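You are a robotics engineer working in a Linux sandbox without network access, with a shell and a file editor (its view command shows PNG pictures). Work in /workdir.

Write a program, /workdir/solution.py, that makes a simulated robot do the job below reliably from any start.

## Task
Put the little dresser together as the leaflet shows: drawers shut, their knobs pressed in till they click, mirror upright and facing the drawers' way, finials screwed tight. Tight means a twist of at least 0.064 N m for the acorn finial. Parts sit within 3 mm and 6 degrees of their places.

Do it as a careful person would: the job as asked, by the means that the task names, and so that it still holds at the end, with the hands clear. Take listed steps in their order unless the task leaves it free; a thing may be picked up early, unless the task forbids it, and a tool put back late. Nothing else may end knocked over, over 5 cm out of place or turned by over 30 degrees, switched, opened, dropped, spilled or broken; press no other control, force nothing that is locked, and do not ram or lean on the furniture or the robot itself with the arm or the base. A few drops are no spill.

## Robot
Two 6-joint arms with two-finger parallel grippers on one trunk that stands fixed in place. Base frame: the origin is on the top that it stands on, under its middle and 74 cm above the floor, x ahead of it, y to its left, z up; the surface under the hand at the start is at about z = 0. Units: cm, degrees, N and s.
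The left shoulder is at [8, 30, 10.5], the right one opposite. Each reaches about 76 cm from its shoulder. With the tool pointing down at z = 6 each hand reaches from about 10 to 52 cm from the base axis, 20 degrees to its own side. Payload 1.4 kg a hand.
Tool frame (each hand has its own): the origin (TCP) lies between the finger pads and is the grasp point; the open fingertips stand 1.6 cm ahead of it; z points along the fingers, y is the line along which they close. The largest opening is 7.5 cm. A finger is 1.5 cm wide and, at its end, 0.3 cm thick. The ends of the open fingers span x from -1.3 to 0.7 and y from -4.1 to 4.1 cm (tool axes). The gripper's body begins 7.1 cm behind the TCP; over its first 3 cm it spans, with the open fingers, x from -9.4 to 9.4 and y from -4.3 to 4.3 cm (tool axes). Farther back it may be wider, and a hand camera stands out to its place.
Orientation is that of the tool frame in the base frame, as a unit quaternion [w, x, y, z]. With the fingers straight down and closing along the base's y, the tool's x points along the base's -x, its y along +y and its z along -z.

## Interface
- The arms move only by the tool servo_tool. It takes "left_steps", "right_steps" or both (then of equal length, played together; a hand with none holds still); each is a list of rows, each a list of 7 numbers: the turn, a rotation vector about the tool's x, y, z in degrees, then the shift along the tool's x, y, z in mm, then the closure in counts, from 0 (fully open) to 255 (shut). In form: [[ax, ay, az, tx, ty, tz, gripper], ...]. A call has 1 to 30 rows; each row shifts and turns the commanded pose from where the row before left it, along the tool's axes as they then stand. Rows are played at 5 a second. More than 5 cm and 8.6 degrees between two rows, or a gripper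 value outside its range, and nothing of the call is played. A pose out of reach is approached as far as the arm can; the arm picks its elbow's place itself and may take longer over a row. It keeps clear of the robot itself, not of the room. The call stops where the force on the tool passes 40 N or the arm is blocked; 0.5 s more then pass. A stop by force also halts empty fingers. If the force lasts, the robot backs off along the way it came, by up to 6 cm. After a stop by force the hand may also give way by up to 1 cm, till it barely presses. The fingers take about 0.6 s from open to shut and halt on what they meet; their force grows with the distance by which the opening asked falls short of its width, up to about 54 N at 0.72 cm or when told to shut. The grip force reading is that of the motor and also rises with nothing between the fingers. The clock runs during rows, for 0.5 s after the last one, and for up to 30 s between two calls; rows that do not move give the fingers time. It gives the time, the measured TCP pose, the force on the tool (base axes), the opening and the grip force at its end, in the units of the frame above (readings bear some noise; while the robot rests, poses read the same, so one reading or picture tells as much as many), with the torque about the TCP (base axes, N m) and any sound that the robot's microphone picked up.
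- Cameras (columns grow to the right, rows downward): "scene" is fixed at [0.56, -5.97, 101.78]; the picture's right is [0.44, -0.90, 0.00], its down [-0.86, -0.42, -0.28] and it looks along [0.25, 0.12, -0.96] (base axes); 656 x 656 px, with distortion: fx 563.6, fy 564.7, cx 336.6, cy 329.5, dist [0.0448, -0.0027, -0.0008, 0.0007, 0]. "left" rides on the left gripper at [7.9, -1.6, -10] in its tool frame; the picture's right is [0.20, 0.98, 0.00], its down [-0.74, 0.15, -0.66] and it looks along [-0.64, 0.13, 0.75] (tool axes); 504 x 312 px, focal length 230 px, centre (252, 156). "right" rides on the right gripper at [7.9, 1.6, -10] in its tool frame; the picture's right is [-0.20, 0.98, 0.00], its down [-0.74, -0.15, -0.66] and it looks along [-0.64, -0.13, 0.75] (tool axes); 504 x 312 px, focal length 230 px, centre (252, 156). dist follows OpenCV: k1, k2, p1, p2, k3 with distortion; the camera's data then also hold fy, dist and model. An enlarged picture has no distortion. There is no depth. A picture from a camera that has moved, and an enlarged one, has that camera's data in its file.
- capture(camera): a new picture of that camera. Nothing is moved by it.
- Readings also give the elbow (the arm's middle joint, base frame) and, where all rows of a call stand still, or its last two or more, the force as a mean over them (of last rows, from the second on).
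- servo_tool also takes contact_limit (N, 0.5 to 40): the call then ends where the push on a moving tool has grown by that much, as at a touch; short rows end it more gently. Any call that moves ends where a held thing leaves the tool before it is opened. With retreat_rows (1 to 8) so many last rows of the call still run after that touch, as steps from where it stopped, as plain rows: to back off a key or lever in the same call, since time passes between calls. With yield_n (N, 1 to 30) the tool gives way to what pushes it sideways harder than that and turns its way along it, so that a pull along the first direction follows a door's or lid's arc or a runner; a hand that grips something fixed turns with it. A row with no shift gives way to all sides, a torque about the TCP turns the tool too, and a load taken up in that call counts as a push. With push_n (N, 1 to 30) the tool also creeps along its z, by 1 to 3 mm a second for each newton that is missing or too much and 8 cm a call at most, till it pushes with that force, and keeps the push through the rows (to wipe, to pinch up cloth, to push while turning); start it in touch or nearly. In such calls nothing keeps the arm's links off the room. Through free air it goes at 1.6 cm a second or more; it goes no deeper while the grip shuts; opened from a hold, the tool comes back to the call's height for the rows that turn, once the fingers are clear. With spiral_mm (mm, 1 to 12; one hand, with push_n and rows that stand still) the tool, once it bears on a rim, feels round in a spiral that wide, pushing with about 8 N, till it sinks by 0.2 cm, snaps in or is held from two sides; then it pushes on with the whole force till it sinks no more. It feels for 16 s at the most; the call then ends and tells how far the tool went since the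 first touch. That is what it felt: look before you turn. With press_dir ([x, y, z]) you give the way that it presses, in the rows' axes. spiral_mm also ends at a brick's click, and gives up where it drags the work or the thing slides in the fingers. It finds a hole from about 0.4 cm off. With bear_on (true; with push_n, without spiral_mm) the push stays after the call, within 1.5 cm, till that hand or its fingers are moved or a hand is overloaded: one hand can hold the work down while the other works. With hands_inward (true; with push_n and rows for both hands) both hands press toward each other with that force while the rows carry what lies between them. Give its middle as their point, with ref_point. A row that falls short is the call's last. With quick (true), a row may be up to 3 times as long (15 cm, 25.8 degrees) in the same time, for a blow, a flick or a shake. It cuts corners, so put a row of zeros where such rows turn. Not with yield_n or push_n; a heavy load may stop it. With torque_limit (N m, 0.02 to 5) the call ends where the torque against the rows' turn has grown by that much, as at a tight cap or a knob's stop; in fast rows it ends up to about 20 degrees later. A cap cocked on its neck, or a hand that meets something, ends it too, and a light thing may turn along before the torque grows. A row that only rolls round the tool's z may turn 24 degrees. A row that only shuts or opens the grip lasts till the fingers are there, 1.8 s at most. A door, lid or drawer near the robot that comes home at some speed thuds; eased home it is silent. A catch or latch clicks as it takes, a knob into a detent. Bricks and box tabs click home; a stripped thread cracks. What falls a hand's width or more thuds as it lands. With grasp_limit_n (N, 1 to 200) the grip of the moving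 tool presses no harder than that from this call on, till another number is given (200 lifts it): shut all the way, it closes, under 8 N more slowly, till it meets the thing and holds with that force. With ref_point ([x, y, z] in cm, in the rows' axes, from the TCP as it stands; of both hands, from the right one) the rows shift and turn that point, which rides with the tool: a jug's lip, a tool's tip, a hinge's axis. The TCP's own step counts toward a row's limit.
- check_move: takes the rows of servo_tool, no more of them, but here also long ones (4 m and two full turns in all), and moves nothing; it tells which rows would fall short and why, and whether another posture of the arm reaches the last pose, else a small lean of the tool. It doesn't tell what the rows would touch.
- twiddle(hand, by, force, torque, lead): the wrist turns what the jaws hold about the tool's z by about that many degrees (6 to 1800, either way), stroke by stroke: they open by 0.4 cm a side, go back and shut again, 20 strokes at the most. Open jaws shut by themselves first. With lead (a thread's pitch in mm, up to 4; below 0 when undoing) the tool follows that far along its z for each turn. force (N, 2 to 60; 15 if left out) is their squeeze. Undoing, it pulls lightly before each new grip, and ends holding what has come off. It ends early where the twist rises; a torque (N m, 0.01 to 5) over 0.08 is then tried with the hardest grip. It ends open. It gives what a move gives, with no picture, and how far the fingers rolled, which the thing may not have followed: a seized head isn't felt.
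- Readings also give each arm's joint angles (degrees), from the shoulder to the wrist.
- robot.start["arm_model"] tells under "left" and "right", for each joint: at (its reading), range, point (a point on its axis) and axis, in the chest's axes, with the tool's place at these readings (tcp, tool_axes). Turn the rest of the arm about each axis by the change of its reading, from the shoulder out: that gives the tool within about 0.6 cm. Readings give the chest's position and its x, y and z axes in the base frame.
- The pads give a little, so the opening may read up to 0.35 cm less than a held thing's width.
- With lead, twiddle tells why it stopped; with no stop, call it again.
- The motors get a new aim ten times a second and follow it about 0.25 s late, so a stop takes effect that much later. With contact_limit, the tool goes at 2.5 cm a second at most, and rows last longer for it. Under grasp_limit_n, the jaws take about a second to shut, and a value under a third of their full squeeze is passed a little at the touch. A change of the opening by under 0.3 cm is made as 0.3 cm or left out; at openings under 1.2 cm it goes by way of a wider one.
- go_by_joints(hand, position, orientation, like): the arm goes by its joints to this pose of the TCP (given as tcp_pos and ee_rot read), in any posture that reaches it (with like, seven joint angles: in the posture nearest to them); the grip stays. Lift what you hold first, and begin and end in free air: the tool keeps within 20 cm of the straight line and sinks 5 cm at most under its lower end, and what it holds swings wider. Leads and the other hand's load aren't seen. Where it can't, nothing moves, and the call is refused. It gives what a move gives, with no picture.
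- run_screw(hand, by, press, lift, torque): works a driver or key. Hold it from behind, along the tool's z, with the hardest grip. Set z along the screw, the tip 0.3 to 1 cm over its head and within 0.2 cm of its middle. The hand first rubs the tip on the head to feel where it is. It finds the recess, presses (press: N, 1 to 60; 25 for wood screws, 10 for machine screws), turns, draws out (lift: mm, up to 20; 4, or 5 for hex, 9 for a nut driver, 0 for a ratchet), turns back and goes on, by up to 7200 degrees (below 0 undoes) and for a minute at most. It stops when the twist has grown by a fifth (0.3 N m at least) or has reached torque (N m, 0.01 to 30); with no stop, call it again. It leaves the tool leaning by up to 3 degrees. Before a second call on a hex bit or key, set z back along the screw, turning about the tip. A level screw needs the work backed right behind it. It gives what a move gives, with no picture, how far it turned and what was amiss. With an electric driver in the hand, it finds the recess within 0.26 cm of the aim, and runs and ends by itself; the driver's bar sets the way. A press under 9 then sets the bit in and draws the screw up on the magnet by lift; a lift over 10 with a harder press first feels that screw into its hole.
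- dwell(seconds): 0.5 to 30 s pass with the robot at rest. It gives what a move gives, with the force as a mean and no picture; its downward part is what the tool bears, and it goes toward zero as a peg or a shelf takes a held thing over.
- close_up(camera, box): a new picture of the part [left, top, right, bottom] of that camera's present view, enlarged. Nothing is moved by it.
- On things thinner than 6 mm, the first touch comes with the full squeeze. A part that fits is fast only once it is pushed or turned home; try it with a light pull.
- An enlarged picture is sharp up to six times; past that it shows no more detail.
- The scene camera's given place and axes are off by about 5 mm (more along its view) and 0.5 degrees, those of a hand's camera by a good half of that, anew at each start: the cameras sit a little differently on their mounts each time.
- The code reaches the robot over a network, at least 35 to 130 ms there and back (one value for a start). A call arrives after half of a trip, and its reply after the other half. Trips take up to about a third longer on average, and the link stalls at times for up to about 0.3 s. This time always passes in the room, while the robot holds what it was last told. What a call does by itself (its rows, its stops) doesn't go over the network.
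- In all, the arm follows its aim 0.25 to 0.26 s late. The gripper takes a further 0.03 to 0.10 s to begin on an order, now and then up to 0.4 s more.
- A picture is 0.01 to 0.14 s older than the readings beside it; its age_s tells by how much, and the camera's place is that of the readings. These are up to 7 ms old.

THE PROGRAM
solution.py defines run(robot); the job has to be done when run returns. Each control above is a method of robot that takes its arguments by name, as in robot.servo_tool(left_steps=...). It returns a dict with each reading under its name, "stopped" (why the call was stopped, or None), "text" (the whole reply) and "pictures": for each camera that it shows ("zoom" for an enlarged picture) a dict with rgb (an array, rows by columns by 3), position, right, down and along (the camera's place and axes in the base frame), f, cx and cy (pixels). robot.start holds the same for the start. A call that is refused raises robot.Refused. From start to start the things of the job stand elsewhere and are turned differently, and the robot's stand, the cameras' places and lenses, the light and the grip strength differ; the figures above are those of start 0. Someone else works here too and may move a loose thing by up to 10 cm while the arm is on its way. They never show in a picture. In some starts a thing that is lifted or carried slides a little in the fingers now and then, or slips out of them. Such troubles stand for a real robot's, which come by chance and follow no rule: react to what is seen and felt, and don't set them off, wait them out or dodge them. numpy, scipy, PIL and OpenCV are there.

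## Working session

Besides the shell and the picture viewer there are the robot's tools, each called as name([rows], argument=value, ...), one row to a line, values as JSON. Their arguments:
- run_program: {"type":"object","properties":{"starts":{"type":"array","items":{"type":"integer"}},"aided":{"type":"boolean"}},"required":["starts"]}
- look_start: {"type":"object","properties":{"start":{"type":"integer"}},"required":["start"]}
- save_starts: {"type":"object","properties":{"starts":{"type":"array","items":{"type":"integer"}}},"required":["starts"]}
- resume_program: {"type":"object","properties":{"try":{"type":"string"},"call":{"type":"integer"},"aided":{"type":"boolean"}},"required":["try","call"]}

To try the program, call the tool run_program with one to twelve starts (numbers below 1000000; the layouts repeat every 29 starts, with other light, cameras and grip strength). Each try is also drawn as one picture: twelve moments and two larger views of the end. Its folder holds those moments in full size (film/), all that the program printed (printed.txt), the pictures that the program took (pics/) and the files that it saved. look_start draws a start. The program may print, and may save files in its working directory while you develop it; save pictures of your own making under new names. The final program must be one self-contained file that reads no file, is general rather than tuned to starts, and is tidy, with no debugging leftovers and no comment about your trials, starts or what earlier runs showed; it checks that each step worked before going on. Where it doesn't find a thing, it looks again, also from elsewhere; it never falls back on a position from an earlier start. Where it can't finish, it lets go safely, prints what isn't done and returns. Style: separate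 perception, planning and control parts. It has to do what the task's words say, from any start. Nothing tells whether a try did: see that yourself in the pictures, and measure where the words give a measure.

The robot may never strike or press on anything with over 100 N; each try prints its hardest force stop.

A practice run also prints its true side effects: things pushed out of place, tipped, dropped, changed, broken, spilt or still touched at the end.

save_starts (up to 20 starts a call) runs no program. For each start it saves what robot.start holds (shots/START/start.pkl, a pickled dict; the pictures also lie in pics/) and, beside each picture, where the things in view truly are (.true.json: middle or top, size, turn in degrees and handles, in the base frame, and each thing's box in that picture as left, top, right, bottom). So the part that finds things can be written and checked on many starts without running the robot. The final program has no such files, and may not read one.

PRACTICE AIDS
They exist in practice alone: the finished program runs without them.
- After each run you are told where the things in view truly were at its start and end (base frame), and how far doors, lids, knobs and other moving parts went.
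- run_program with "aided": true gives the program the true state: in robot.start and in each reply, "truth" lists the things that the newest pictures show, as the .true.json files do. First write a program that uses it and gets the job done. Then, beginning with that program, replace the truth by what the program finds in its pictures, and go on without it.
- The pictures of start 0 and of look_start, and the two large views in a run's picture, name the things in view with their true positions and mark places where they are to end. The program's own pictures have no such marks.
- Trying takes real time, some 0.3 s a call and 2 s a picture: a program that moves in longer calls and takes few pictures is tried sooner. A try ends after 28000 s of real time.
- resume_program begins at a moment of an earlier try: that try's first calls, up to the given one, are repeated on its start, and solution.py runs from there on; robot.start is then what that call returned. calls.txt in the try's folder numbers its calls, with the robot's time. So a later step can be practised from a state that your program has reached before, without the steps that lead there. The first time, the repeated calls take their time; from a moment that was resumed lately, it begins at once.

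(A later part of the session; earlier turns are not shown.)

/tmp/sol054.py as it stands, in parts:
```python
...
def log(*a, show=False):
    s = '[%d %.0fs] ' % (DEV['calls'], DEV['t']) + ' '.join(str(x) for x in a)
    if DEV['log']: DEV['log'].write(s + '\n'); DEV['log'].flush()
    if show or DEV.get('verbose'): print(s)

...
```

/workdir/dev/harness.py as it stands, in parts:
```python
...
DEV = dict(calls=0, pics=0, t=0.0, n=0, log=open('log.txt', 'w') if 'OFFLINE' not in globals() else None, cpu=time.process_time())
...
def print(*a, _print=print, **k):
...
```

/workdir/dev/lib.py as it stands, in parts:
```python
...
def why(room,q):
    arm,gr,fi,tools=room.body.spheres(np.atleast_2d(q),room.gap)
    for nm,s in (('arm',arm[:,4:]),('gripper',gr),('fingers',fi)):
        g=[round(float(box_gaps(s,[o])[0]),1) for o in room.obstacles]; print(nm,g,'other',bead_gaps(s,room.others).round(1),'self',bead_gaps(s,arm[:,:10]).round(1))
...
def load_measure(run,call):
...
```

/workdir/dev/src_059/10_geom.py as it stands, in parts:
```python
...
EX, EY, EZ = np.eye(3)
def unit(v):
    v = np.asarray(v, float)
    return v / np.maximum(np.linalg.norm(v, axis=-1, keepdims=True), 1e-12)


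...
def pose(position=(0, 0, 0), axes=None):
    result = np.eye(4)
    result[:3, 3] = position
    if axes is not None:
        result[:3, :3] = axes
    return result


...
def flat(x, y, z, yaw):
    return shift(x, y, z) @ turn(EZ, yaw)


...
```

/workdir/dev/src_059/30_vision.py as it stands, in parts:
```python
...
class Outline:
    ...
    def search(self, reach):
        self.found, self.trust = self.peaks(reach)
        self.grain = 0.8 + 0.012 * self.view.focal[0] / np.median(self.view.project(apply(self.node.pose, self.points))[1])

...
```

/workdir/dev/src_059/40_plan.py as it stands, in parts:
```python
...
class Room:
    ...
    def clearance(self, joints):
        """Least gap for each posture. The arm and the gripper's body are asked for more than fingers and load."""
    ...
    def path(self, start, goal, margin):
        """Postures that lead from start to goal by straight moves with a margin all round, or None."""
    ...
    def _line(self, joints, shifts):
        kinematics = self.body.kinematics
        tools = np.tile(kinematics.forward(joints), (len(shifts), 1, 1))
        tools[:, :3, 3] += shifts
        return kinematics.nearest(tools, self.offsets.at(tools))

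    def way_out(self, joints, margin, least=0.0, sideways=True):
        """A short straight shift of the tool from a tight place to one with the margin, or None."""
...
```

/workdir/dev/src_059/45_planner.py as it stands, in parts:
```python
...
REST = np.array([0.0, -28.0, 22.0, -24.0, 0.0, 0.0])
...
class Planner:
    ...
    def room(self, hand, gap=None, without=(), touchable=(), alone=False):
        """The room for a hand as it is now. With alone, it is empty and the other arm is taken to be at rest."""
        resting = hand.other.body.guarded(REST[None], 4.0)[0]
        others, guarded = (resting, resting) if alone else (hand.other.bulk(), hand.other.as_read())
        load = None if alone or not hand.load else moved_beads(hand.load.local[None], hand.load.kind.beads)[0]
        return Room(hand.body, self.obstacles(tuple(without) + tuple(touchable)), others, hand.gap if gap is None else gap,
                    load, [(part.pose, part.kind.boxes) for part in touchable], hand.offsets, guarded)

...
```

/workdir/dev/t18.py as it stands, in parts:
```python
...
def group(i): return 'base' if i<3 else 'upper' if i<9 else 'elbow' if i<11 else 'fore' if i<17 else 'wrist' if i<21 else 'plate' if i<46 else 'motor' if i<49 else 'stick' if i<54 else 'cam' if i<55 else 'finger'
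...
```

View /workdir/dev/m.png

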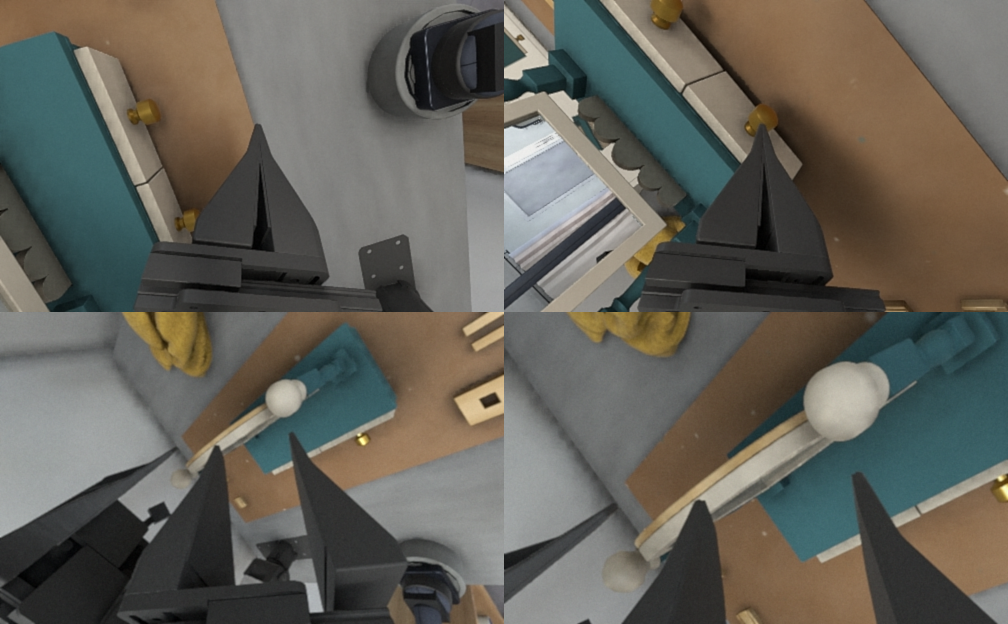

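```bash
cd /workdir; cat src/00_head.py; cat src/50_control.py
```

```text
"""Assembles the little dresser with two arms.

The file has five parts: geometry (shapes of the kit and of the robot), perception (fitting those shapes to
pictures), planning (kinematics, clearances, paths), control (moving a soft arm exactly) and the job itself.
Lengths are in cm and angles in degrees unless a name says otherwise. Poses are 4 x 4 matrices.
"""
import contextlib
import copy
import functools
import itertools
import re

import cv2
import numpy as np
from scipy.linalg import block_diag
from scipy.spatial.transform import Rotation



# ======================================================================================================
# Control: moving soft arms exactly
# ======================================================================================================


class Trouble(Exception):
    """A step did not work."""


class Barred(Trouble):
    """There is no free way for an arm."""


class Blocked(Trouble):
    """The robot has cut a move short."""


class Guarded(Blocked):
    """The robot has cut a move short to keep clear of itself."""


class Offsets:
    """How far the true joint angles lie from their readings, in a state of posture, travel and push.

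    A Gaussian process with shares for the joints' zeros, the arm's footing, bending, play and give under load."""

    ZEROS, BENDING, PLAY, GIVE = np.array([1.5, 1.5, 1.5, 1.5, 1.5, 2.0]), 0.33, 0.13, 0.07
    FOOTING = np.r_[0.5, 0.5, 0.5, np.radians([0.5, 0.5, 0.5])]

    def __init__(self, kinematics):
        self.kinematics, self.samples, self.rest = kinematics, [], np.zeros(6)

    def state(self, joints, travel, push):
        """Rows of joint values: the three given, then what each error of the footing amounts to."""
        lever = pose(self.kinematics.points[0] - self.kinematics.forward(joints)[:3, 3])
        footing = np.linalg.lstsq(self.kinematics.jacobian(joints), twist_matrix(lever) * self.FOOTING, rcond=1e-3)[0]
        return np.vstack([joints, travel, push, footing.T])

    def _kernel(self, a, b):
        apart = a[:, None, :3] - b[None, :, :3]
        near = np.exp(-0.5 * np.sum((apart[:, :, 0] / (35, 30, 30, 35, 35, 70)) ** 2, 2))
        values = self.ZEROS ** 2 + self.BENDING ** 2 * near[..., None] + self.PLAY ** 2 * np.exp(-np.abs(apart[:, :, 1]) / 1.5)
        values += self.GIVE ** 2 * a[:, None, 2] * b[None, :, 2] * np.exp(-np.abs(apart[:, :, 2]) / 6)
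        blocks = np.einsum('abi,ij->aibj', values, np.eye(6)) + np.einsum('aki,bkj->aibj', a[:, 3:], b[:, 3:])
        return blocks.reshape(6 * len(a), 6 * len(b))

    def predict(self, state):
        mean, prior = self.rest - self.GIVE * state[2], self._kernel(state[None], state[None])
        if not self.samples:
            return mean, prior
        cross = self._kernel(state[None], self.states)
        return mean + cross @ self.weights, prior - cross @ self.precision @ cross.T

    def at(self, tools):
        """The shares of the zeros and the footing, at true poses of the tool."""
        if not self.samples:
            return np.zeros(np.shape(tools)[:-2] + (6,))
        weights, solve = self.weights.reshape(-1, 6), self.kinematics.solve
        error = self.FOOTING * np.einsum('bkj,bj->k', self.states[:, 3:], weights)
        undoing = turn_about(self.kinematics.points[0], error[3:], -np.degrees(norm(error[3:]))) @ pose(-error[:3])
        footing = np.nan_to_num(wrap(solve(tools) - solve(undoing @ tools)))
        return self.rest + self.ZEROS ** 2 * weights.sum(0) + np.clip(footing, -12, 12)

    def learn(self, state, before, after):
        """Keeps what a picture added, given the mean and covariance before and after it."""
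        (mean, cov), (new_mean, new_cov) = before, after
        information = np.linalg.inv(new_cov) - np.linalg.inv(cov)
        pull = np.linalg.solve(new_cov, new_mean) - np.linalg.solve(cov, mean) + information @ (self.GIVE * state[2])
        fading = np.linalg.inv(np.eye(6) + information * 0.03 ** 2)
        information, pull = fading @ information, fading @ pull
        if self.samples and norm(self.samples[-1][0][:3] - state[:3]) < 0.3:
            _, earlier, earlier_pull = self.samples.pop()
            information, pull = information + earlier, pull + earlier_pull
        self.samples.append((state, information, pull))
        if len(self.samples) > 30:
            postures = np.array([sample[0][0] for sample in self.samples])
            self.samples.pop(int(np.argmin([np.abs(postures[i + 1:] - postures[i]).max(1).min() for i in range(26)])))
        if self._weigh() > 50 and len(self.samples) <= 8:
            self.samples, self.rest = self.samples[-1:], np.zeros(6)
            self._weigh()
        self.rest = self.rest + new_mean - self.predict(state)[0]

    def _weigh(self):
        """Solves for the weights of the samples. Returns how badly the last one agrees with the others (chi square)."""
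        self.states, information = np.array([s[0] for s in self.samples]), block_diag(*[s[1] for s in self.samples])
        gain = np.linalg.inv(np.eye(len(information)) + information @ self._kernel(self.states, self.states))
        self.weights, self.precision = gain @ np.concatenate([s[2] for s in self.samples]), gain @ information
        return self.weights[-6:] @ np.linalg.lstsq(self.precision[-6:, -6:], self.weights[-6:], rcond=1e-6)[0]


class Leads:
    """How far a command has to run ahead of each joint: its sag, and its friction in the way that it moves."""

    def __init__(self):
        self.values = np.c_[np.zeros(6), (0.4, 0.75, 0.9, 1.0, 0.8, 0.85)]
        self.cov = np.tile(np.diag([0.5 ** 2, 0.2 ** 2]), (6, 1, 1))

    @property
    def friction(self):
        return self.values[:, 1]

    def lead(self, ways):
        return self.values[:, 0] + self.friction * ways

    def unsettle(self, degrees):
        self.cov[:, 0, 0] += degrees ** 2

    def learn(self, joint, way, lead):
        row = np.array([1.0, way])
        gain = self.cov[joint] @ row / (row @ self.cov[joint] @ row + 0.15 ** 2)
        self.values[joint] += gain * np.clip(lead - row @ self.values[joint], -1.5, 1.5)
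        self.cov[joint] -= np.outer(gain, row @ self.cov[joint]) - np.diag([0.05 ** 2, 0.02 ** 2])


class Link:
    """The robot's calls. Every reply brings both hands up to date."""

    def __init__(self, robot):
        self.robot, self.sounds = robot, []
        self.left, self.right = self.hands = [Hand(self, side, robot.start) for side in ('left', 'right')]

    def call(self, name, **arguments):
        try:
            reply = getattr(self.robot, name)(**arguments)
        except self.robot.Refused as refusal:
            raise Trouble(f'{name} was refused: {refusal}') from refusal
        for hand in self.hands:
            hand.read(reply)
        self.sounds += re.findall(r'\w+', str(reply.get('heard') or '').lower())
        return reply

    def heard(self, *words):
        return any(word in self.sounds for word in words)

    def picture(self, camera, box=None):
        if box is None:
            return self.call('capture', camera=camera)['pictures'][camera]
        return self.call('close_up', camera=camera, box=[float(side) for side in box])['pictures']['zoom']

    def play(self, commands, **options):
        """Plays lists of commanded postures, one for each hand that moves."""
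        aims = {hand: hand.aims(postures) for hand, postures in commands.items()}
        count = max(len(poses) for poses in aims.values())
        for start in range(0, count - 1, 30):
            chunks = {hand: (poses + poses[-1:] * count)[start:min(start + 31, count)] for hand, poses in aims.items()}
            reply = self.call('servo_tool', **{hand.side + '_steps': hand.rows(poses) for hand, poses in chunks.items()}, **options)
            short = re.search(r'row (\d+): ([^;]*); short by ([\d.]+) cm and ([\d.]+) deg', str(reply.get('text', '')))
            for hand, poses in chunks.items():
                hand.command = poses[-1]
                hand.locate()
                if reply.get('stopped'):
                    hand.aim_anew(hand.kinematics.forward(hand.joints))
                elif short and 'meet' in short[2]:
                    ends = poses[int(short[1]) - 1:int(short[1]) + 1]
                    missing = np.max(np.array(short.groups()[2:], float) / np.maximum(distance(*ends), 1e-3))
                    hand.aim_anew(blend(*ends, 1 - min(missing, 1)))
                elif short:
                    hand.aim_anew(hand.command if np.abs(hand.push).max() < 5 else hand.kinematics.forward(hand.joints))
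            if reply.get('stopped'):
                raise Blocked(f'a move was stopped: {reply["stopped"]}')
            if short and ('meet' in short[2] or float(short[3]) > 1):
                raise Guarded(f'a move was cut short: {short[2]}')


class Hand:
    """One arm. Postures and poses that it is given are true ones; it allows for its offsets, sag and friction."""

    def __init__(self, link, side, start):
        self.link, self.side = link, side
        self.kinematics = Kinematics(start['arm_model'][side], np.array(start['chest position']))
        self.offsets, self.leads, self.travel, self.closure = Offsets(self.kinematics), Leads(), np.zeros(6), 0
        self.joints = self.kinematics.from_readings(start[side + '_joint angles'])
        self.node, self.gap, self.load = Node(side + ' hand'), None, None
        self.command, self.bracing, self.bent = self.kinematics.forward(self.joints), None, np.zeros(6)
        self.read(start)
        self.camera = Camera(side + ' camera', inverse(self.command) @ camera_pose(start['pictures'][side]), parent=self.node)
        self.camera.doubt(0.2, 0.3)
        self.body = Body(self.kinematics, self.camera.local[1, 3])

    @property
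    def other(self):
        return self.link.right if self is self.link.left else self.link.left

    @property
    def pose(self):
        return self.node.pose

    @property
    def posture(self):
        return self.joints + self.offset

    def read(self, reply):
        if self.side + '_joint angles' not in reply:
            return
        joints = self.kinematics.from_readings(reply[self.side + '_joint angles'])
        gap = float(reply[self.side + '_finger_gap'])
        if gap != self.gap:
            self.gap, self.node.shape = gap, finger_shape(gap)
        self.travel = self.travel + np.abs(joints - self.joints)
        self.joints = joints
        self.locate()

    @property
    def push(self):
        """By how much each joint's command leads beyond what friction explains."""
        lead = np.nan_to_num(self.kinematics.solve(self.command) - self.joints - self.leads.lead(0))
        return lead - np.clip(lead, -self.leads.friction, self.leads.friction)

    @property
    def held_back(self):
        """Whether the tool trails its command by more than it does in free air."""
        lag = self.kinematics.jacobian(self.posture) @ self.push
        return np.abs(self.push).max() > 3.5 and (norm(lag[:3]) > 2.0 or norm(lag[3:]) > np.radians(3.5))

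    @property
    def state(self):
        return self.offsets.state(self.joints, self.travel, self.push)

    def locate(self, doubt=1.0):
        """Sets its node to where the readings and the offsets put it, with so many times the usual doubt."""
        self.offset, cov = self.offsets.predict(self.state)
        self.node.local, self.offset_cov = self.kinematics.forward(self.posture), doubt ** 2 * cov
        jacobian = self._tool_jacobian()
        self.node.cov = jacobian @ self.offset_cov @ jacobian.T

    def start_afresh(self, cm):
        """Forgets its offsets, and takes the tool's place, though not its attitude, to be as read within some cm."""
        self.offsets = Offsets(self.kinematics)
        self.locate()
        self.learn(np.linalg.inv(np.linalg.inv(self.node.cov) + np.diag([cm ** -2] * 3 + [0] * 3)))

    def _tool_jacobian(self):
        axes = self.pose[:3, :3].T
        return block_diag(axes, axes) @ self.kinematics.jacobian(self.posture)

    def learn(self, cov):
        """Takes in the pose that a fit has given the hand's node."""
        back = np.linalg.inv(self._tool_jacobian())
        step = wrap(self.kinematics.solve(self.pose) - self.posture)
        if not np.abs(step).max() < 15:
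            step = back @ difference(self.kinematics.forward(self.posture), self.pose)
        self.offsets.learn(self.state, (self.offset, self.offset_cov), (self.offset + step, back @ cov @ back.T))
        self.locate()

    def reach(self, tool):
        """The posture for a pose of the tool, or the nearest that the joints allow; likewise for a list of poses."""
        tools = np.reshape(tool, (-1, 4, 4))
        return self.kinematics.nearest(tools, self.offsets.at(tools)).reshape(np.shape(tool)[:-2] + (6,))

    def slack(self, tools):
        """Degrees left to the nearest joint limit at some poses of the tool."""
        joints = self.kinematics.solve(tools)
        return np.fmin(self.kinematics.slack(joints - self.offsets.at(tools)), joints[..., 2] - ELBOW_RANGE[0] + 2)

    def spheres(self):
        """The arm with the gripper's body, and the fingers."""
        arm, gripper, fingers, _ = self.body.spheres(self.posture[None], self.gap)
        return np.vstack([arm[0], gripper[0]]), fingers[0]

    def as_read(self):
        """The spheres that the robot guards: where it takes the arm to be, and where that is commanded."""
        postures = np.array([self.joints] + [self.kinematics.solve(self.command)] * bool(self.push.any()))
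        return self.body.guarded(postures, self.gap).reshape(-1, 4)

    def bulk(self):
        """Spheres that fill all of it, with its load."""
        arm, fingers = self.spheres()
        load = moved_beads(self.load.pose[None], self.load.kind.beads)[0, ::3] if self.load else np.zeros((0, 4))
        return np.vstack([arm, fingers[::2], load])

    def aims(self, postures):
        """Commanded poses, from the present one through some postures, at most a row apart."""
        aims, stops = [self.command], self.kinematics.stops
        for goal in self.kinematics.forward(np.clip(np.atleast_2d(postures), stops[:, 0] + 0.3, stops[:, 1] - 0.3)):
            cm, degrees = distance(aims[-1], goal)
            aims += [blend(aims[-1], goal, share) for share in np.linspace(0, 1, int(max(cm / 4.8, degrees / 8.4)) + 2)[1:]]
        return aims

    def rows(self, aims):
        steps = [difference(a, b) for a, b in zip(aims, aims[1:])]
        return [np.r_[np.degrees(step[3:]), 10 * step[:3]].tolist() + [self.closure] for step in steps]

    def aim_anew(self, command):
        """Gives the command as a whole pose, for the robot has changed it on the way."""
        self.command = command
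        self.locate()
        self.leads.unsettle(1.0)
        orientation = np.roll(Rotation.from_matrix(command[:3, :3]).as_quat(), 1)
        with contextlib.suppress(Trouble):
            self.link.call('go_by_joints', hand=self.side, position=command[:3, 3].tolist(), orientation=orientation.tolist())

    def bending(self, force, point):
        """The lead of each joint that makes the tool press with a force at a point (base frame)."""
        return self.kinematics.bending(self.posture, force, apply(inverse(self.pose), point))[0]

    def commands(self, postures):
        """Commands that make the joints pass through true postures, and the way that each joint moves."""
        shares = np.linspace(0, 1, len(postures))[:, None]
        moved = np.abs(np.diff(np.vstack([self.posture, postures]), axis=0)).sum(0)
        offsets = self.offsets.at(self.kinematics.forward(postures)) + self.offset - self.offsets.at(self.pose)
        final = self.offsets.predict(self.offsets.state(postures[-1] - offsets[-1], self.travel + moved, self.push))[0]
        aims = postures - offsets - shares * (final - offsets[-1])
        padded = np.vstack([self.joints, aims, aims[-1]])
        ways = np.clip((padded[2:] - padded[:-2]) / 0.02, -1, 1) * (moved > 0.1)
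        ways[-1] = ways[max(len(ways) - 2, 0)]
        staying = np.clip(self.kinematics.solve(self.command), *(self.joints + self.leads.lead(way) for way in (-0.6, 0.6)))
        return np.where(moved > 0.1, aims + self.leads.lead(ways), staying), ways

    def follow(self, way, pace=1.0, free=True):
        """Goes along a list of postures. A move through free air also teaches the leads."""
        postures = paced(self.kinematics, np.vstack([self.posture, way]), pace)
        commands, ways = self.commands(postures)
        start, wanted, self.bent = self.joints, postures[-1] - self.posture, np.zeros(6)
        self.link.play({self: np.vstack([commands, commands[-1]])})
        if free and self.held_back:
            self.aim_anew(self.kinematics.forward(self.joints + self.leads.lead(0)))
            raise Blocked(f'something holds the {self.side} arm back')
        if free:
            self.leads.unsettle(min(0.4, 0.1 + 0.01 * norm(self.joints - start)))
            steady = np.all(ways[-4:] * ways[-1] > 0.5, 0) & (np.abs(wanted) > 0.1)
            for joint in np.flatnonzero(steady):
                self.leads.learn(joint, np.sign(ways[-1, joint]), commands[-1, joint] - self.joints[joint])

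    def line(self, *tools):
        """Postures along straight lines through tool poses."""
        line = [self.pose]
        for tool in tools:
            cm, degrees = distance(line[-1], tool)
            line += [blend(line[-1], tool, share) for share in np.linspace(0, 1, int(max(cm, degrees / 4)) + 2)[1:]]
        way = self.reach(line[1:])
        if not np.isfinite(way).all() or distance(self.kinematics.forward(way[-1]), tools[-1])[0] > 1.5:
            raise Trouble('a pose is out of reach')
        return way

    def glide(self, *tools, pace=0.25, free=True):
        self.follow(self.line(*tools), pace, free)

    def settle(self, tool, point=None, tolerance=0.08, tries=4):
        """Glides to a pose, and again while a point that rides with the tool (base frame, as it will lie) is off."""
        local = np.zeros(3) if point is None else apply(inverse(tool), point)
        for _ in range(tries):
            if norm(apply(self.pose, local) - apply(tool, local)) < tolerance and distance(self.pose, tool)[1] < 1.2:
                break
            self.glide(tool)

    def pressing(self, tool, force, point, sway=0.0, rows=8):
        """Commands that go to a pose while the push at a point grows to a force. Sway circles it sideways."""
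        shares = np.linspace(0, 1, rows + 1)[1:]
        across = unit(np.cross(force, (0.8, 0.1, 0.6)))
        angles, radii = np.arange(rows) * np.radians(55), sway * np.minimum(np.minimum(3 * shares, 6 * (1 - shares)), 1)
        circle = radii[:, None] * (np.outer(np.cos(angles), across) + np.outer(np.sin(angles), np.cross(unit(force), across)))
        tools = [pose(aside) @ blend(self.pose, tool, min(2 * share, 1)) for aside, share in zip(circle, shares)]
        before, self.bent = self.bent, self.bending(force, point)
        return self.commands(self.reach(tools))[0] + before + np.outer(shares, self.bent - before)

    def press(self, *arguments, **options):
        commands = self.pressing(*arguments, **options)
        self.link.play({self: np.vstack([commands, commands[-1]])})

    def easing(self):
        """Commands that take the push off every joint."""
        now, slack, self.bent = self.kinematics.solve(self.command), self.joints + self.leads.lead(0), np.zeros(6)
        return np.linspace(now, slack, int(np.abs(slack - now).max() / 2.5) + 3)[1:]

    def relax(self):
        self.link.play({self: self.easing()})

    def set_gap(self, gap, force=None):
        """Opens or shuts the fingers, pressing no harder than force."""
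        self.closure = int(np.clip(round((1 - (gap + 0.04) / OPEN) * 255), 0, 255)) if gap > 0 else 255
        options = {} if force is None else {'grasp_limit_n': force}
        self.link.play({self: [self.kinematics.solve(self.command)] * 2}, **options)
```

```bash
cd /workdir; dev/lg.sh 059_start506 432 466 'measure' 210 | head -40; echo; dev/lg.sh 059_start517 934 956 'measure' 210 | head -24; awk 'length>140{print FILENAME": "FNR": "$0}' src/*.py; grep -n "def way_out" -A28 src/40_plan.py; grep -n "def _search" -A45 src/40_plan.py
```

```text
[432 632s] press right [-0. -0. -5.] (0.15, 12) moved [0.19 -0.12 -0.31] turned [-0.3 -0.3 -0.1]
[434 632s] check post in 1.98 tip 1.99 aside [-0.01 0.07 0.] turn [0.3 0.2 -0.4]
[436 635s] gap right 3.12 None -> 3.18 0.0
[436 635s] near limit right [47.9 50.5 -78. -16.3 30.4 30.1]
[437 639s] glide right want [0. 9.16 -27.02 17.85 0. 0.] left [0.11 -5.53 8.96 -8.15 0.45 -0.95] err [0.18 0.62 1.67]
[438 639s] check post in 1.94 tip 1.94 aside [0. -0. -0.] turn [-0.1 -0.1 -0.1]
[440 642s] glide left want [0. -0.84 -4.02 4.86 -0. 0.] left [-0.02 -0.18 -0.31 0.37 0.07 0.01] err [0. 0.01 0.2]
[440 642s] == post 2
[440 642s] take post right z [0.01 0.71 -0.71] x [-0.01 -0.71 -0.71] depth 0.3 score 6.88
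[440 642s] near limit right [47.9 50.5 -72.7 -16.3 30.4 30.1]
[441 643s] gap right 2.98 None -> 3.18 0.0
[442 647s] travel left to [27.63 29.98 19.52] q [0. -28. 22. -24. 0. 0.] left [-0.21 -0.05 0.4 -0.06 0.2 -0.5] cpu 0.0
[442 647s] TROUBLE post 2: the right arm found no free way < put_tenon fetch pick_up take approach travel
[443 648s] near limit right [47.9 49.6 -72.4 -16.8 30.3 30.]
[450 649s] review che 0.85/390 pos 0.00/0 mir 0.91/108 fin 0.95/17 fin 0.68/43 [] cpu 0.6
[450 649s] take post left z [-0.01 -0.97 -0.26] x [0. 0.26 -0.97] depth 0.3 score 6.26
[450 649s] TROUBLE post 2: the right arm found no free way < put_tenon fetch pick_up take approach make_way rest travel
[451 655s] near limit right [48.1 48.5 -74. -17.3 30.5 29.9]
[458 656s] review che 0.85/399 pos 0.00/0 mir 0.90/100 fin 0.92/20 fin 0.69/46 [] cpu 0.6
[458 656s] take post right z [0.01 0.64 -0.77] x [-0.01 -0.77 -0.64] depth 0.3 score 6.16
[458 656s] near limit right [48.1 48.5 -72.7 -17.3 30.5 29.9]
[459 659s] gap right 2.98 None -> 3.18 0.0
[459 659s] near limit right [48.3 45.8 -70.4 -18.7 29.6 30.3]
[461 669s] travel right to [20.42 -21.07 17.76] q [6. -28. 27. -4. 40. 81.] left [-0.2 1.41 0.07 0.2 -0.28 -0.1] cpu 0.5
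[465 669s] review che 0.80/599 pos 0.69/268 mir 0.72/542 fin 0.89/36 fin 0.00/0 [] cpu 0.8

[934 1597s] travel right to [17.98 -27.19 6.61] q [-17. 8. 38. -5. 9. -59.] left [-0.42 -1.36 1.02 1. 1.13 0.26] cpu 0.2
[935 1597s] find finial False [-4.65 -30.67 1.35] cpu 0.1
[935 1597s] near limit right [-17.1 10.3 31.9 -3.4 6.1 -62.5]
[936 1602s] travel right to [1.73 -46.96 3.62] q [-99. 9. 33. -16. -21. -78.] left [-0.82 -0.22 1.98 -0.79 -0.84 0.73] cpu 0.0
[938 1602s] orient finial 0.81 [-4.96 -30.29 1.32] [-0.17 0.98 0.05] was [-0.17 0.98 0.06]
[938 1602s] take finial right z [0.31 -0.49 -0.81] x [0.01 -0.85 0.52] depth 1.25 score 5.93
[939 1605s] glide right want [-0. -0.97 -1.38 2.35 0. 0.] left [-0.08 -0.29 0.43 -0.56 -0.07 0.1] err [-0.05 0.01 -0.12]
[940 1606s] gap right 3.8 None -> 3.9 0.1
[941 1615s] travel left to [27.46 29.75 19.56] q [0. -28. 22. -24. 0. 0.] left [1.37 1.76 -0.91 0.99 -1.11 -0.68] cpu 0.1
[941 1615s] TROUBLE finial 2: the right arm found no free way < put_finial fetch pick_up take approach travel
[949 1626s] review che 0.76/320 fin 0.66/106 [] cpu 0.5
[950 1630s] travel right to [-0.54 -44.03 8.85] q [-98. -25. 42. -14. -30. -95.] left [0.24 0.53 -0.93 0.25 -0.31 -0.39] cpu 0.0
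[952 1630s] orient finial 0.83 [-4.83 -30.74 1.28] [-0.22 0.98 0.01] was [-0.2 0.98 0.04]
[952 1630s] take finial right z [0.24 -0.23 -0.94] x [0.67 -0.66 0.33] depth 1.25 score 12.08
[953 1633s] gap right 3.9499999999999997 None -> 3.9 0.0
[956 1653s] travel right to [-5.76 -29.65 5.66] q [159. -5. 42. -18. 7. -22.] left [-0.95 0.21 -0.63 -0.11 0.31 1.44] cpu 2.0
src/25_kit.py: 56: MIRROR = Kind('mirror', mirror_shape(), CREAM, [((x, 0, 13.6 - 0.05 * x * x), EY, 1.18, 0.15 * abs(x)) for x in (0, -1.5, 1.5, -2.5, 2.5, -3.5, 3.5)],
src/35_bench.py: 369:         probes = apply(kind.attitudes[0], kind.shape.middle)[2] * EZ + np.array([0 * EX] + [6 * EX, -6 * EX, 6 * EY, -6 * EY] * (kind is CHEST))
src/45_planner.py: 73:                 scores[chosen] = np.where(gaps > ample / 10, 3 + 0.6 * np.minimum(gaps / ample, 1) + np.minimum(slack[chosen], 15) / 30, -99)
src/45_planner.py: 106:         choices = [Choice(score + takings[grip][0] - grip.cost + (liking(end @ grip.tool) if liking else 0), hand, grip, takings[grip][1], end)
277:    def way_out(self, joints, margin, least=0.0, sideways=True):
278-        """A short straight shift of the tool from a tight place to one with the margin, or None."""
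279-        here = self.clearance(joints)[0]
280-        if here >= margin and not least:
281-            return np.zeros(3)
282-        back = -self.body.kinematics.forward(joints)[:3, 2]
283-        directions = [back, EZ, unit(back + EZ)] + [unit(EZ * up + flat(0, 0, 0, a)[:3, 0]) for up in (1, 0) for a in range(0, 360, 45)]
284-        lengths, best = np.arange(0.5, 9, 0.5), (np.inf, None)
285-        for index, direction in enumerate(directions):
286-            if index == 3 and (best[0] < 8 or not sideways):
287-                break
288-            gaps = self.clearance(self._line(joints, lengths[:, None] * direction))
289-            free = (gaps >= margin) & (lengths >= least) & np.logical_and.accumulate(gaps > -90)
290-            if free.any():
291-                end = int(np.argmax(free))
292-                cost = np.sum(np.maximum(margin - gaps[:end], 0)) + 30 * max(0, min(here, 0.5) - gaps[:end + 1].min())
293-                if cost < best[0]:
294-                    best = cost, direction * lengths[end]
295-        return best[1]
296-
297-    def retreat(self, joints, least):
298-        """The shift that draws the fingers off a thing, backward or upward."""
299-        backs = (self.way_out(joints, margin, least, False) for margin in (1.6, 0.8, 0.1))
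300-        return next((back for back in backs if back is not None), -4 * self.body.kinematics.forward(joints)[:3, 2])
301-
302-    def _search(self, start, goal, margin):
303-        if self.passable(start, goal, margin):
304-            return [start, goal]
305-        detours = [[self._line(end, [rise * EZ])[0] for end in (start, goal)] for rise in (4, 8, 12, 17)]
302:    def _search(self, start, goal, margin):
303-        if self.passable(start, goal, margin):
304-            return [start, goal]
305-        detours = [[self._line(end, [rise * EZ])[0] for end in (start, goal)] for rise in (4, 8, 12, 17)]
306-        detours += [[end + share * np.array([0, -14, -12, -10, 0, 0]) for end in (start, goal)] for share in (0.5, 1.0)]
307-        for first, second in detours + list(itertools.product(*zip(*detours[1::2]))):
308-            way = [start, first, second, goal]
309-            if self.clearance([first, second]).min() >= margin and all(self.passable(a, b, margin) for a, b in zip(way, way[1:])):
310-                return self._shortened(way, margin)
311-        random = np.random.default_rng(0)
312-        low = np.minimum(start, goal) - [25, 30, 30, 35, 25, 30]
313-        high = np.maximum(start, goal) + [25, 15, 15, 10, 25, 30]
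314-        trees = [[[start]], [[goal]]]
315-        for count in range(300):
316-            grown, other = trees[count % 2], trees[1 - count % 2]
317-            aim = random.uniform(low, high)
318-            branch = min(grown, key=lambda way: norm(way[-1] - aim))
319-            postures = self.between(branch[-1], aim)[1:]
320-            blocked = np.flatnonzero(self.clearance(postures) < margin + 0.1)
321-            reached = blocked[0] - 2 if len(blocked) else len(postures) - 1
322-            if reached < 0:
323-                continue
324-            grown.append(branch + [postures[reached]])
325-            partner = min(other, key=lambda way: norm(way[-1] - postures[reached]))
326-            if self.passable(postures[reached], partner[-1], margin):
327-                way = grown[-1] + partner[::-1]
328-                return self._shortened(way[::-1] if count % 2 else way, margin)
329-        return None
330-
331-    def _shortened(self, way, margin):
332-        result, index = [way[0]], 0
333-        while index < len(way) - 1:
334-            index = next(k for k in range(len(way) - 1, index, -1) if k == index + 1 or self.passable(way[index], way[k], margin))
335-            result.append(way[index])
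336-        return result
337-
338-
339-def paced(kinematics, way, pace):
340-    """Postures, one for each row, along a way through joint space; they slow down at its corners and its ends."""
341-    steps = np.diff(way, axis=0)
342-    ways = unit(steps)
343-    corners = [0] + [i + 1 for i in range(len(steps) - 1) if ways[i] @ ways[i + 1] < 0.85] + [len(steps)]
344-    rows = []
345-    for first, last in zip(corners, corners[1:]):
346-        dense = np.vstack([way[first]] + [np.linspace(way[i], way[i + 1], 4)[1:] for i in range(first, last)])
347-        tools = kinematics.forward(dense)
```

```bash
cd /workdir/dev; cat > t75.py <<'EOF'
from lib import *
DEV['verbose']=False
job,views,subs=load_measure('059_start506',450)
h=job.link.right; room=job.planner.room(h); print(h.posture,h.joints,h.pose[:3,3],h.pose[:3,2],'gap',h.gap, 'clear',room.clearance(h.posture)); why(room,h.posture)
print('post',job.bench.posts[0].pose[:3,3])
for m in (1.5,0.8,0.1): print(m,room.way_out(h.posture,m))
back=-h.pose[:3,2]
for d in [back,EZ,unit(back+EZ)]+[unit(EZ*up+flat(0,0,0,a)[:3,0]) for up in (1,0) for a in (180,225,270)]:
    q=room._line(h.posture,np.arange(0.5,9,1)[:,None]*d); print(d,room.clearance(q),q[[0,-1],2])
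for m in (1.5,0.8): print(room.path(h.posture,REST,m))
EOF
python3 t75.py; sed -n 1,135p ../src/40_plan.py | grep -n "ELBOW_RANGE\|def nearest\|def slack" -A12 | head -90; cd ..; dev/lg.sh 059_start506 385 432 'measure\|press\|glide' 170 | head -30
```

```text
[ 48.56  48.5  -73.76 -16.3   30.02  26.93] [ 47.8  49.5 -73.9 -16.7  30.7  29.9] [36.51 14.52 24.22] [ 0.01  0.76 -0.65] gap 3.18 clear [-5.58]
arm [2.5, 2.5, 2.5, 2.5, 2.5, 2.5, 2.5, 2.5, 2.5, 2.5, 2.5, 2.5, 2.5, 2.5] other [16.5] self [-7.4]
gripper [2.5, 2.5, 2.5, 2.5, 2.5, 2.5, 2.5, 2.5, 2.5, 2.5, 2.5, 2.5, 2.5, 2.5] other [10.5] self [17.1]
fingers [2.5, 2.5, 2.5, 2.5, 2.5, 2.5, 2.5, 2.5, 2.5, 0.8, 2.5, 2.5, 2.5, 2.5] other [9.4] self [26.5]
post [36.88 14.94  7.24]
1.5 None
0.8 [-0.  -0.5  0. ]
0.1 [-0.5  0.   0. ]
[-0.01 -0.76  0.65] [-99. -99. -99. -99. -99. -99. -99. -99. -99.] [nan nan]
[0. 0. 1.] [-99. -99. -99. -99. -99. -99. -99. -99. -99.] [nan nan]
[-0.   -0.42  0.91] [-99. -99. -99. -99. -99. -99. -99. -99. -99.] [nan nan]
[-0.71  0.    0.71] [-99. -99. -99. -99. -99. -99. -99. -99. -99.] [nan nan]
[-0.5  -0.5   0.71] [-99.  -99.  -99.    2.2   2.2   2.2 -99.  -99.  -99. ] [nan nan]
[-0.   -0.71  0.71] [-99. -99. -99. -99. -99. -99. -99. -99. -99.] [nan nan]
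[-1.  0.  0.] [  0.35 -99.     0.74   1.66   2.2    2.2    2.2    2.2    2.2 ] [-64.11 -29.48]
[-0.71 -0.71  0.  ] [0.51 0.29 0.83 1.56 2.2  2.2  2.2  2.2  2.2 ] [-62.07 -19.53]
[-0. -1.  0.] [  0.86 -99.     1.71   2.2    2.2    2.2    2.2    2.2    2.2 ] [-64.44 -31.38]
None
[array([ 48.56,  48.5 , -73.76, -16.3 ,  30.02,  26.93]), array([ 48.15,  43.67, -64.44, -20.61,  30.3 ,  27.29]), array([  0., -28.,  22., -24.,   0.,   0.])]
11:ELBOW_RANGE = (-68.0, 75.0)
12-OPEN, PAD_GIVE = 7.5, 0.35
13-MAST = np.array([((-9, -5.5, 0), (5.3, 5.5, 12)), ((-30, -3, 12), (0.5, 3, 90))], float)
14-FEET = np.array([((1, y - 10, 0), (9, y + 10, 6.5)) for y in (-30, 30)], float)
15-FINGERTIP = np.array([-0.1, 0.0, 1.7])
16-
17-
18-def tool_at(position, heading, tilt=0.0):
19-    """Tool pose with the fingers down, then raised by tilt toward heading. The camera is on the other side."""
20-    return pose(position) @ turn(EZ, heading) @ turn(EY, -tilt) @ DOWN
21-
22-
23-class Kinematics:
--
41:        self.limits[2], self.stops[2] = ELBOW_RANGE, np.add(ELBOW_RANGE, (-5, 1))
42-
43-    def from_readings(self, angles):
44-        return (np.array(angles, float)[JOINTS] - SQUARE) * self.signs
45-
46-    def links(self, joints):
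47-        """For postures (n by 6), the motion of each link from the square posture (n by 6 by 4 by 4)."""
48-        joints = np.radians(np.atleast_2d(joints))
49-        steps = np.tile(np.eye(4), (len(joints), 6, 1, 1))
50-        for i, axis in enumerate(JOINT_AXES.argmax(1)):
51-            a, b = (axis + 1) % 3, (axis + 2) % 3
52-            steps[:, i, a, a] = steps[:, i, b, b] = np.cos(joints[:, i])
53-            steps[:, i, b, a], steps[:, i, a, b] = np.sin(joints[:, i]), -np.sin(joints[:, i])
--
99:    def nearest(self, tools, offset=0.0):
100-        """Postures within the joint limits for some tool poses. Where need be, the tool leans to keep its place."""
101-        tools = np.array(tools)
102-        for _ in range(4):
103-            wanted = self.solve(tools)
104-            joints = np.clip(wanted, self.limits[:, 0] + offset + 1.5, self.limits[:, 1] + offset - 1.5)
105-            if not (np.abs(joints - wanted) > 0.1).any():
106-                break
107-            tools[:, :3, :3] = self.forward(joints)[:, :3, :3]
108-        return joints
109-
110:    def slack(self, joints):
111-        """Degrees left to the nearest joint limit, or till the wrist comes over the arm's base; below zero if impossible."""
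112-        upper, fore, drop = np.diff(self.points[1:5], axis=0)
113-        slopes = np.radians(np.cumsum(joints[..., 1:4], -1))
114-        out = self.points[1, 0] - self.points[0, 0] + sum(link[0] * np.cos(slopes[..., i]) + link[2] * np.sin(slopes[..., i])
115-                                                          for i, link in enumerate((upper, fore, drop)))
116-        room = np.minimum(np.minimum(joints - self.limits[:, 0], self.limits[:, 1] - joints).min(-1), 3 * (out - 4))
117-        return np.where(np.isnan(room), -99.0, room)
118-
119-
120-def beads(start, end, count, radius):
121-    return np.c_[np.linspace(start, end, count), np.full(count, radius)]
122-
[386 562s] gap right 2.3 None -> 2.29 0.1
[389 564s] check rail in 0.83 tip 0.83 aside [0. -0. -0.] turn [0.4 -0. 0.]
[391 567s] == post 1
[391 567s] take post right z [0.01 0.82 -0.57] x [-0.01 -0.57 -0.82] depth 0.3 score 6.26
[392 569s] gap right 2.98 None -> 3.0 0.0
[393 573s] travel right to [20.6 -15.1 16.53] q [15. -34. 38. -26. 52. 63.] left [-0.43 0.77 0.12 0.01 1.42 0.54] cpu 0.1
[397 573s] review che 0.86/493 pos 0.59/240 pos 0.56/174 mir 0.76/512 fin 0.87/37 fin 0.00/0 [] cpu 0.8
[402 581s] gap right 0 54 -> 1.52 58.2
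[406 586s] travel left to [27.58 29.91 19.46] q [0. -28. 22. -24. 0. 0.] left [0.14 0.07 0.2 -0.02 -0.02 -0.54] cpu 0.0
[407 591s] travel right to [36.64 14.61 25.31] q [48. 35. -46. -36. 32. 26.] left [-0.26 0.65 0.03 -0.29 0.19 0.11] cpu 0.1
[409 595s] travel left to [30.59 14.92 11.5] q [-15. -16. 37. -47. -16. 61.] left [0.06 0.11 0.03 -0.25 0.07 0.49] cpu 0.0
[416 602s] check post in -2.54 tip -2.52 aside [-0.23 -0.07 -0.] turn [0.4 1.6 0.2]
[420 610s] check post in -0.35 tip -0.21 aside [0.07 0.16 -0.] turn [6.9 6.3 0.1]
[424 614s] check post in -0.83 tip -0.68 aside [-0.35 0.3 -0.] turn [7.3 7.3 0.1]
[431 628s] check post in 1.61 tip 1.60 aside [0.04 -0.06 -0.] turn [-0.1 -0.3 -0.5]
```

```bash
cd /workdir; sed -n 76,98p src/40_plan.py; grep -n "\.nearest(\|\.reach(" src/*.py | cut -c1-170; python3 - <<'EOF'
import re,glob
for f in sorted(glob.glob('/workdir/runs/05[5-9]_start*/log.txt')):
    step='';low={}
    for l in open(f):
        m=re.search(r'== (.*)',l)
        if m: step=m.group(1)
        m=re.search(r'near limit (\w+) +\[(.*?)\]',l)
        if m:
            q=[float(x) for x in m.group(2).split()]
            if q[2]<-60: low[step,m.group(1)]=min(low.get((step,m.group(1)),0),q[2])
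    if low: print(f[14:26],low)
EOF
```

```text
        return np.cross(axes, levers) @ force / 100 / STIFFNESS

    def solve(self, tools):
        """The posture for each tool pose, whatever the joint limits; NaN where it is too far."""
        base, shoulder, elbow, pitch, wrist = self.points[:5]
        motion = np.asarray(tools) @ inverse(self.tool)
        centre = motion[..., :3, :3] @ wrist + motion[..., :3, 3] - base
        azimuth = np.arctan2(centre[..., 1], centre[..., 0])
        cos, sin = np.cos(azimuth)[..., None], np.sin(azimuth)[..., None]
        row_x = cos * motion[..., 0, :3] + sin * motion[..., 1, :3]
        row_y = cos * motion[..., 1, :3] - sin * motion[..., 0, :3]
        slope = np.arctan2(row_x[..., 2], motion[..., 2, 2])
        drop = pitch[2] - wrist[2]
        out = np.hypot(centre[..., 0], centre[..., 1]) + drop * np.sin(slope) - (shoulder - base)[0]
        up = centre[..., 2] + drop * np.cos(slope) - (shoulder - base)[2]
        upper, fore = norm(elbow - shoulder), norm(pitch - elbow)
        bend = (out ** 2 + up ** 2 - upper ** 2 - fore ** 2) / (2 * upper * fore)
        bend = np.arccos(np.where(np.abs(bend) < 1, bend, np.nan))
        lean = np.arctan2(out, up) - np.arctan2(fore * np.sin(bend), upper + fore * np.cos(bend))
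        bend = bend - np.arctan2((pitch - elbow)[0], (pitch - elbow)[2])
        return wrap(np.degrees(np.stack([azimuth, lean, bend, slope - lean - bend, -np.arcsin(np.clip(row_y[..., 2], -1, 1)),
                                         np.arctan2(row_y[..., 0], row_y[..., 1])], -1)))

src/40_plan.py:275:        return kinematics.nearest(tools, self.offsets.at(tools))
src/45_planner.py:69:                gaps = room.clearance(hand.reach(tools[chosen]))
src/50_control.py:250:        return self.kinematics.nearest(tools, self.offsets.at(tools)).reshape(np.shape(tool)[:-2] + (6,))
src/50_control.py:332:        way = self.reach(line[1:])
src/50_control.py:356:        return self.commands(self.reach(tools))[0] + before + np.outer(shares, self.bent - before)
src/55_skills.py:168:            self.travel(hand, hand.reach(pose(back) @ planned @ grip.tool))
src/55_skills.py:235:            self.travel(hand, hand.reach(tool(LIFT)))
src/55_skills.py:274:            self.travel(hand, hand.reach(shift(z=2.5) @ tools[0]))
src/55_skills.py:325:                self.travel(hand, hand.reach(goal))
src/55_skills.py:332:        joints = hand.reach(tools)
src/55_skills.py:351:        self.travel(hand, hand.reach(shift(z=2.0) @ self.bench.chest.pose @ local), insist=False)
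src/60_job.py:126:            self.travel(hand, hand.reach(shift(z=4) @ seat.pose(seat.short() + 0.9) @ shutting))
src/60_job.py:321:        self.travel(hand, hand.reach(shift(z=3.0) @ tools[0] @ shift(z=-1.0)))
055_start204 {('knob 2', 'right'): -65.8, ('post 1', 'right'): -73.4, ('post 2', 'right'): -72.7, ('mirror upright', 'right'): -65.2}
055_start207 {('mirror', 'right'): -69.5}
055_start223 {('rail', 'right'): -67.7}
059_start501 {('knob 2', 'right'): -61.6}
059_start506 {('post 1', 'right'): -78.0, ('post 2', 'right'): -74.0}
059_start508 {('post 1', 'right'): -63.9}
```

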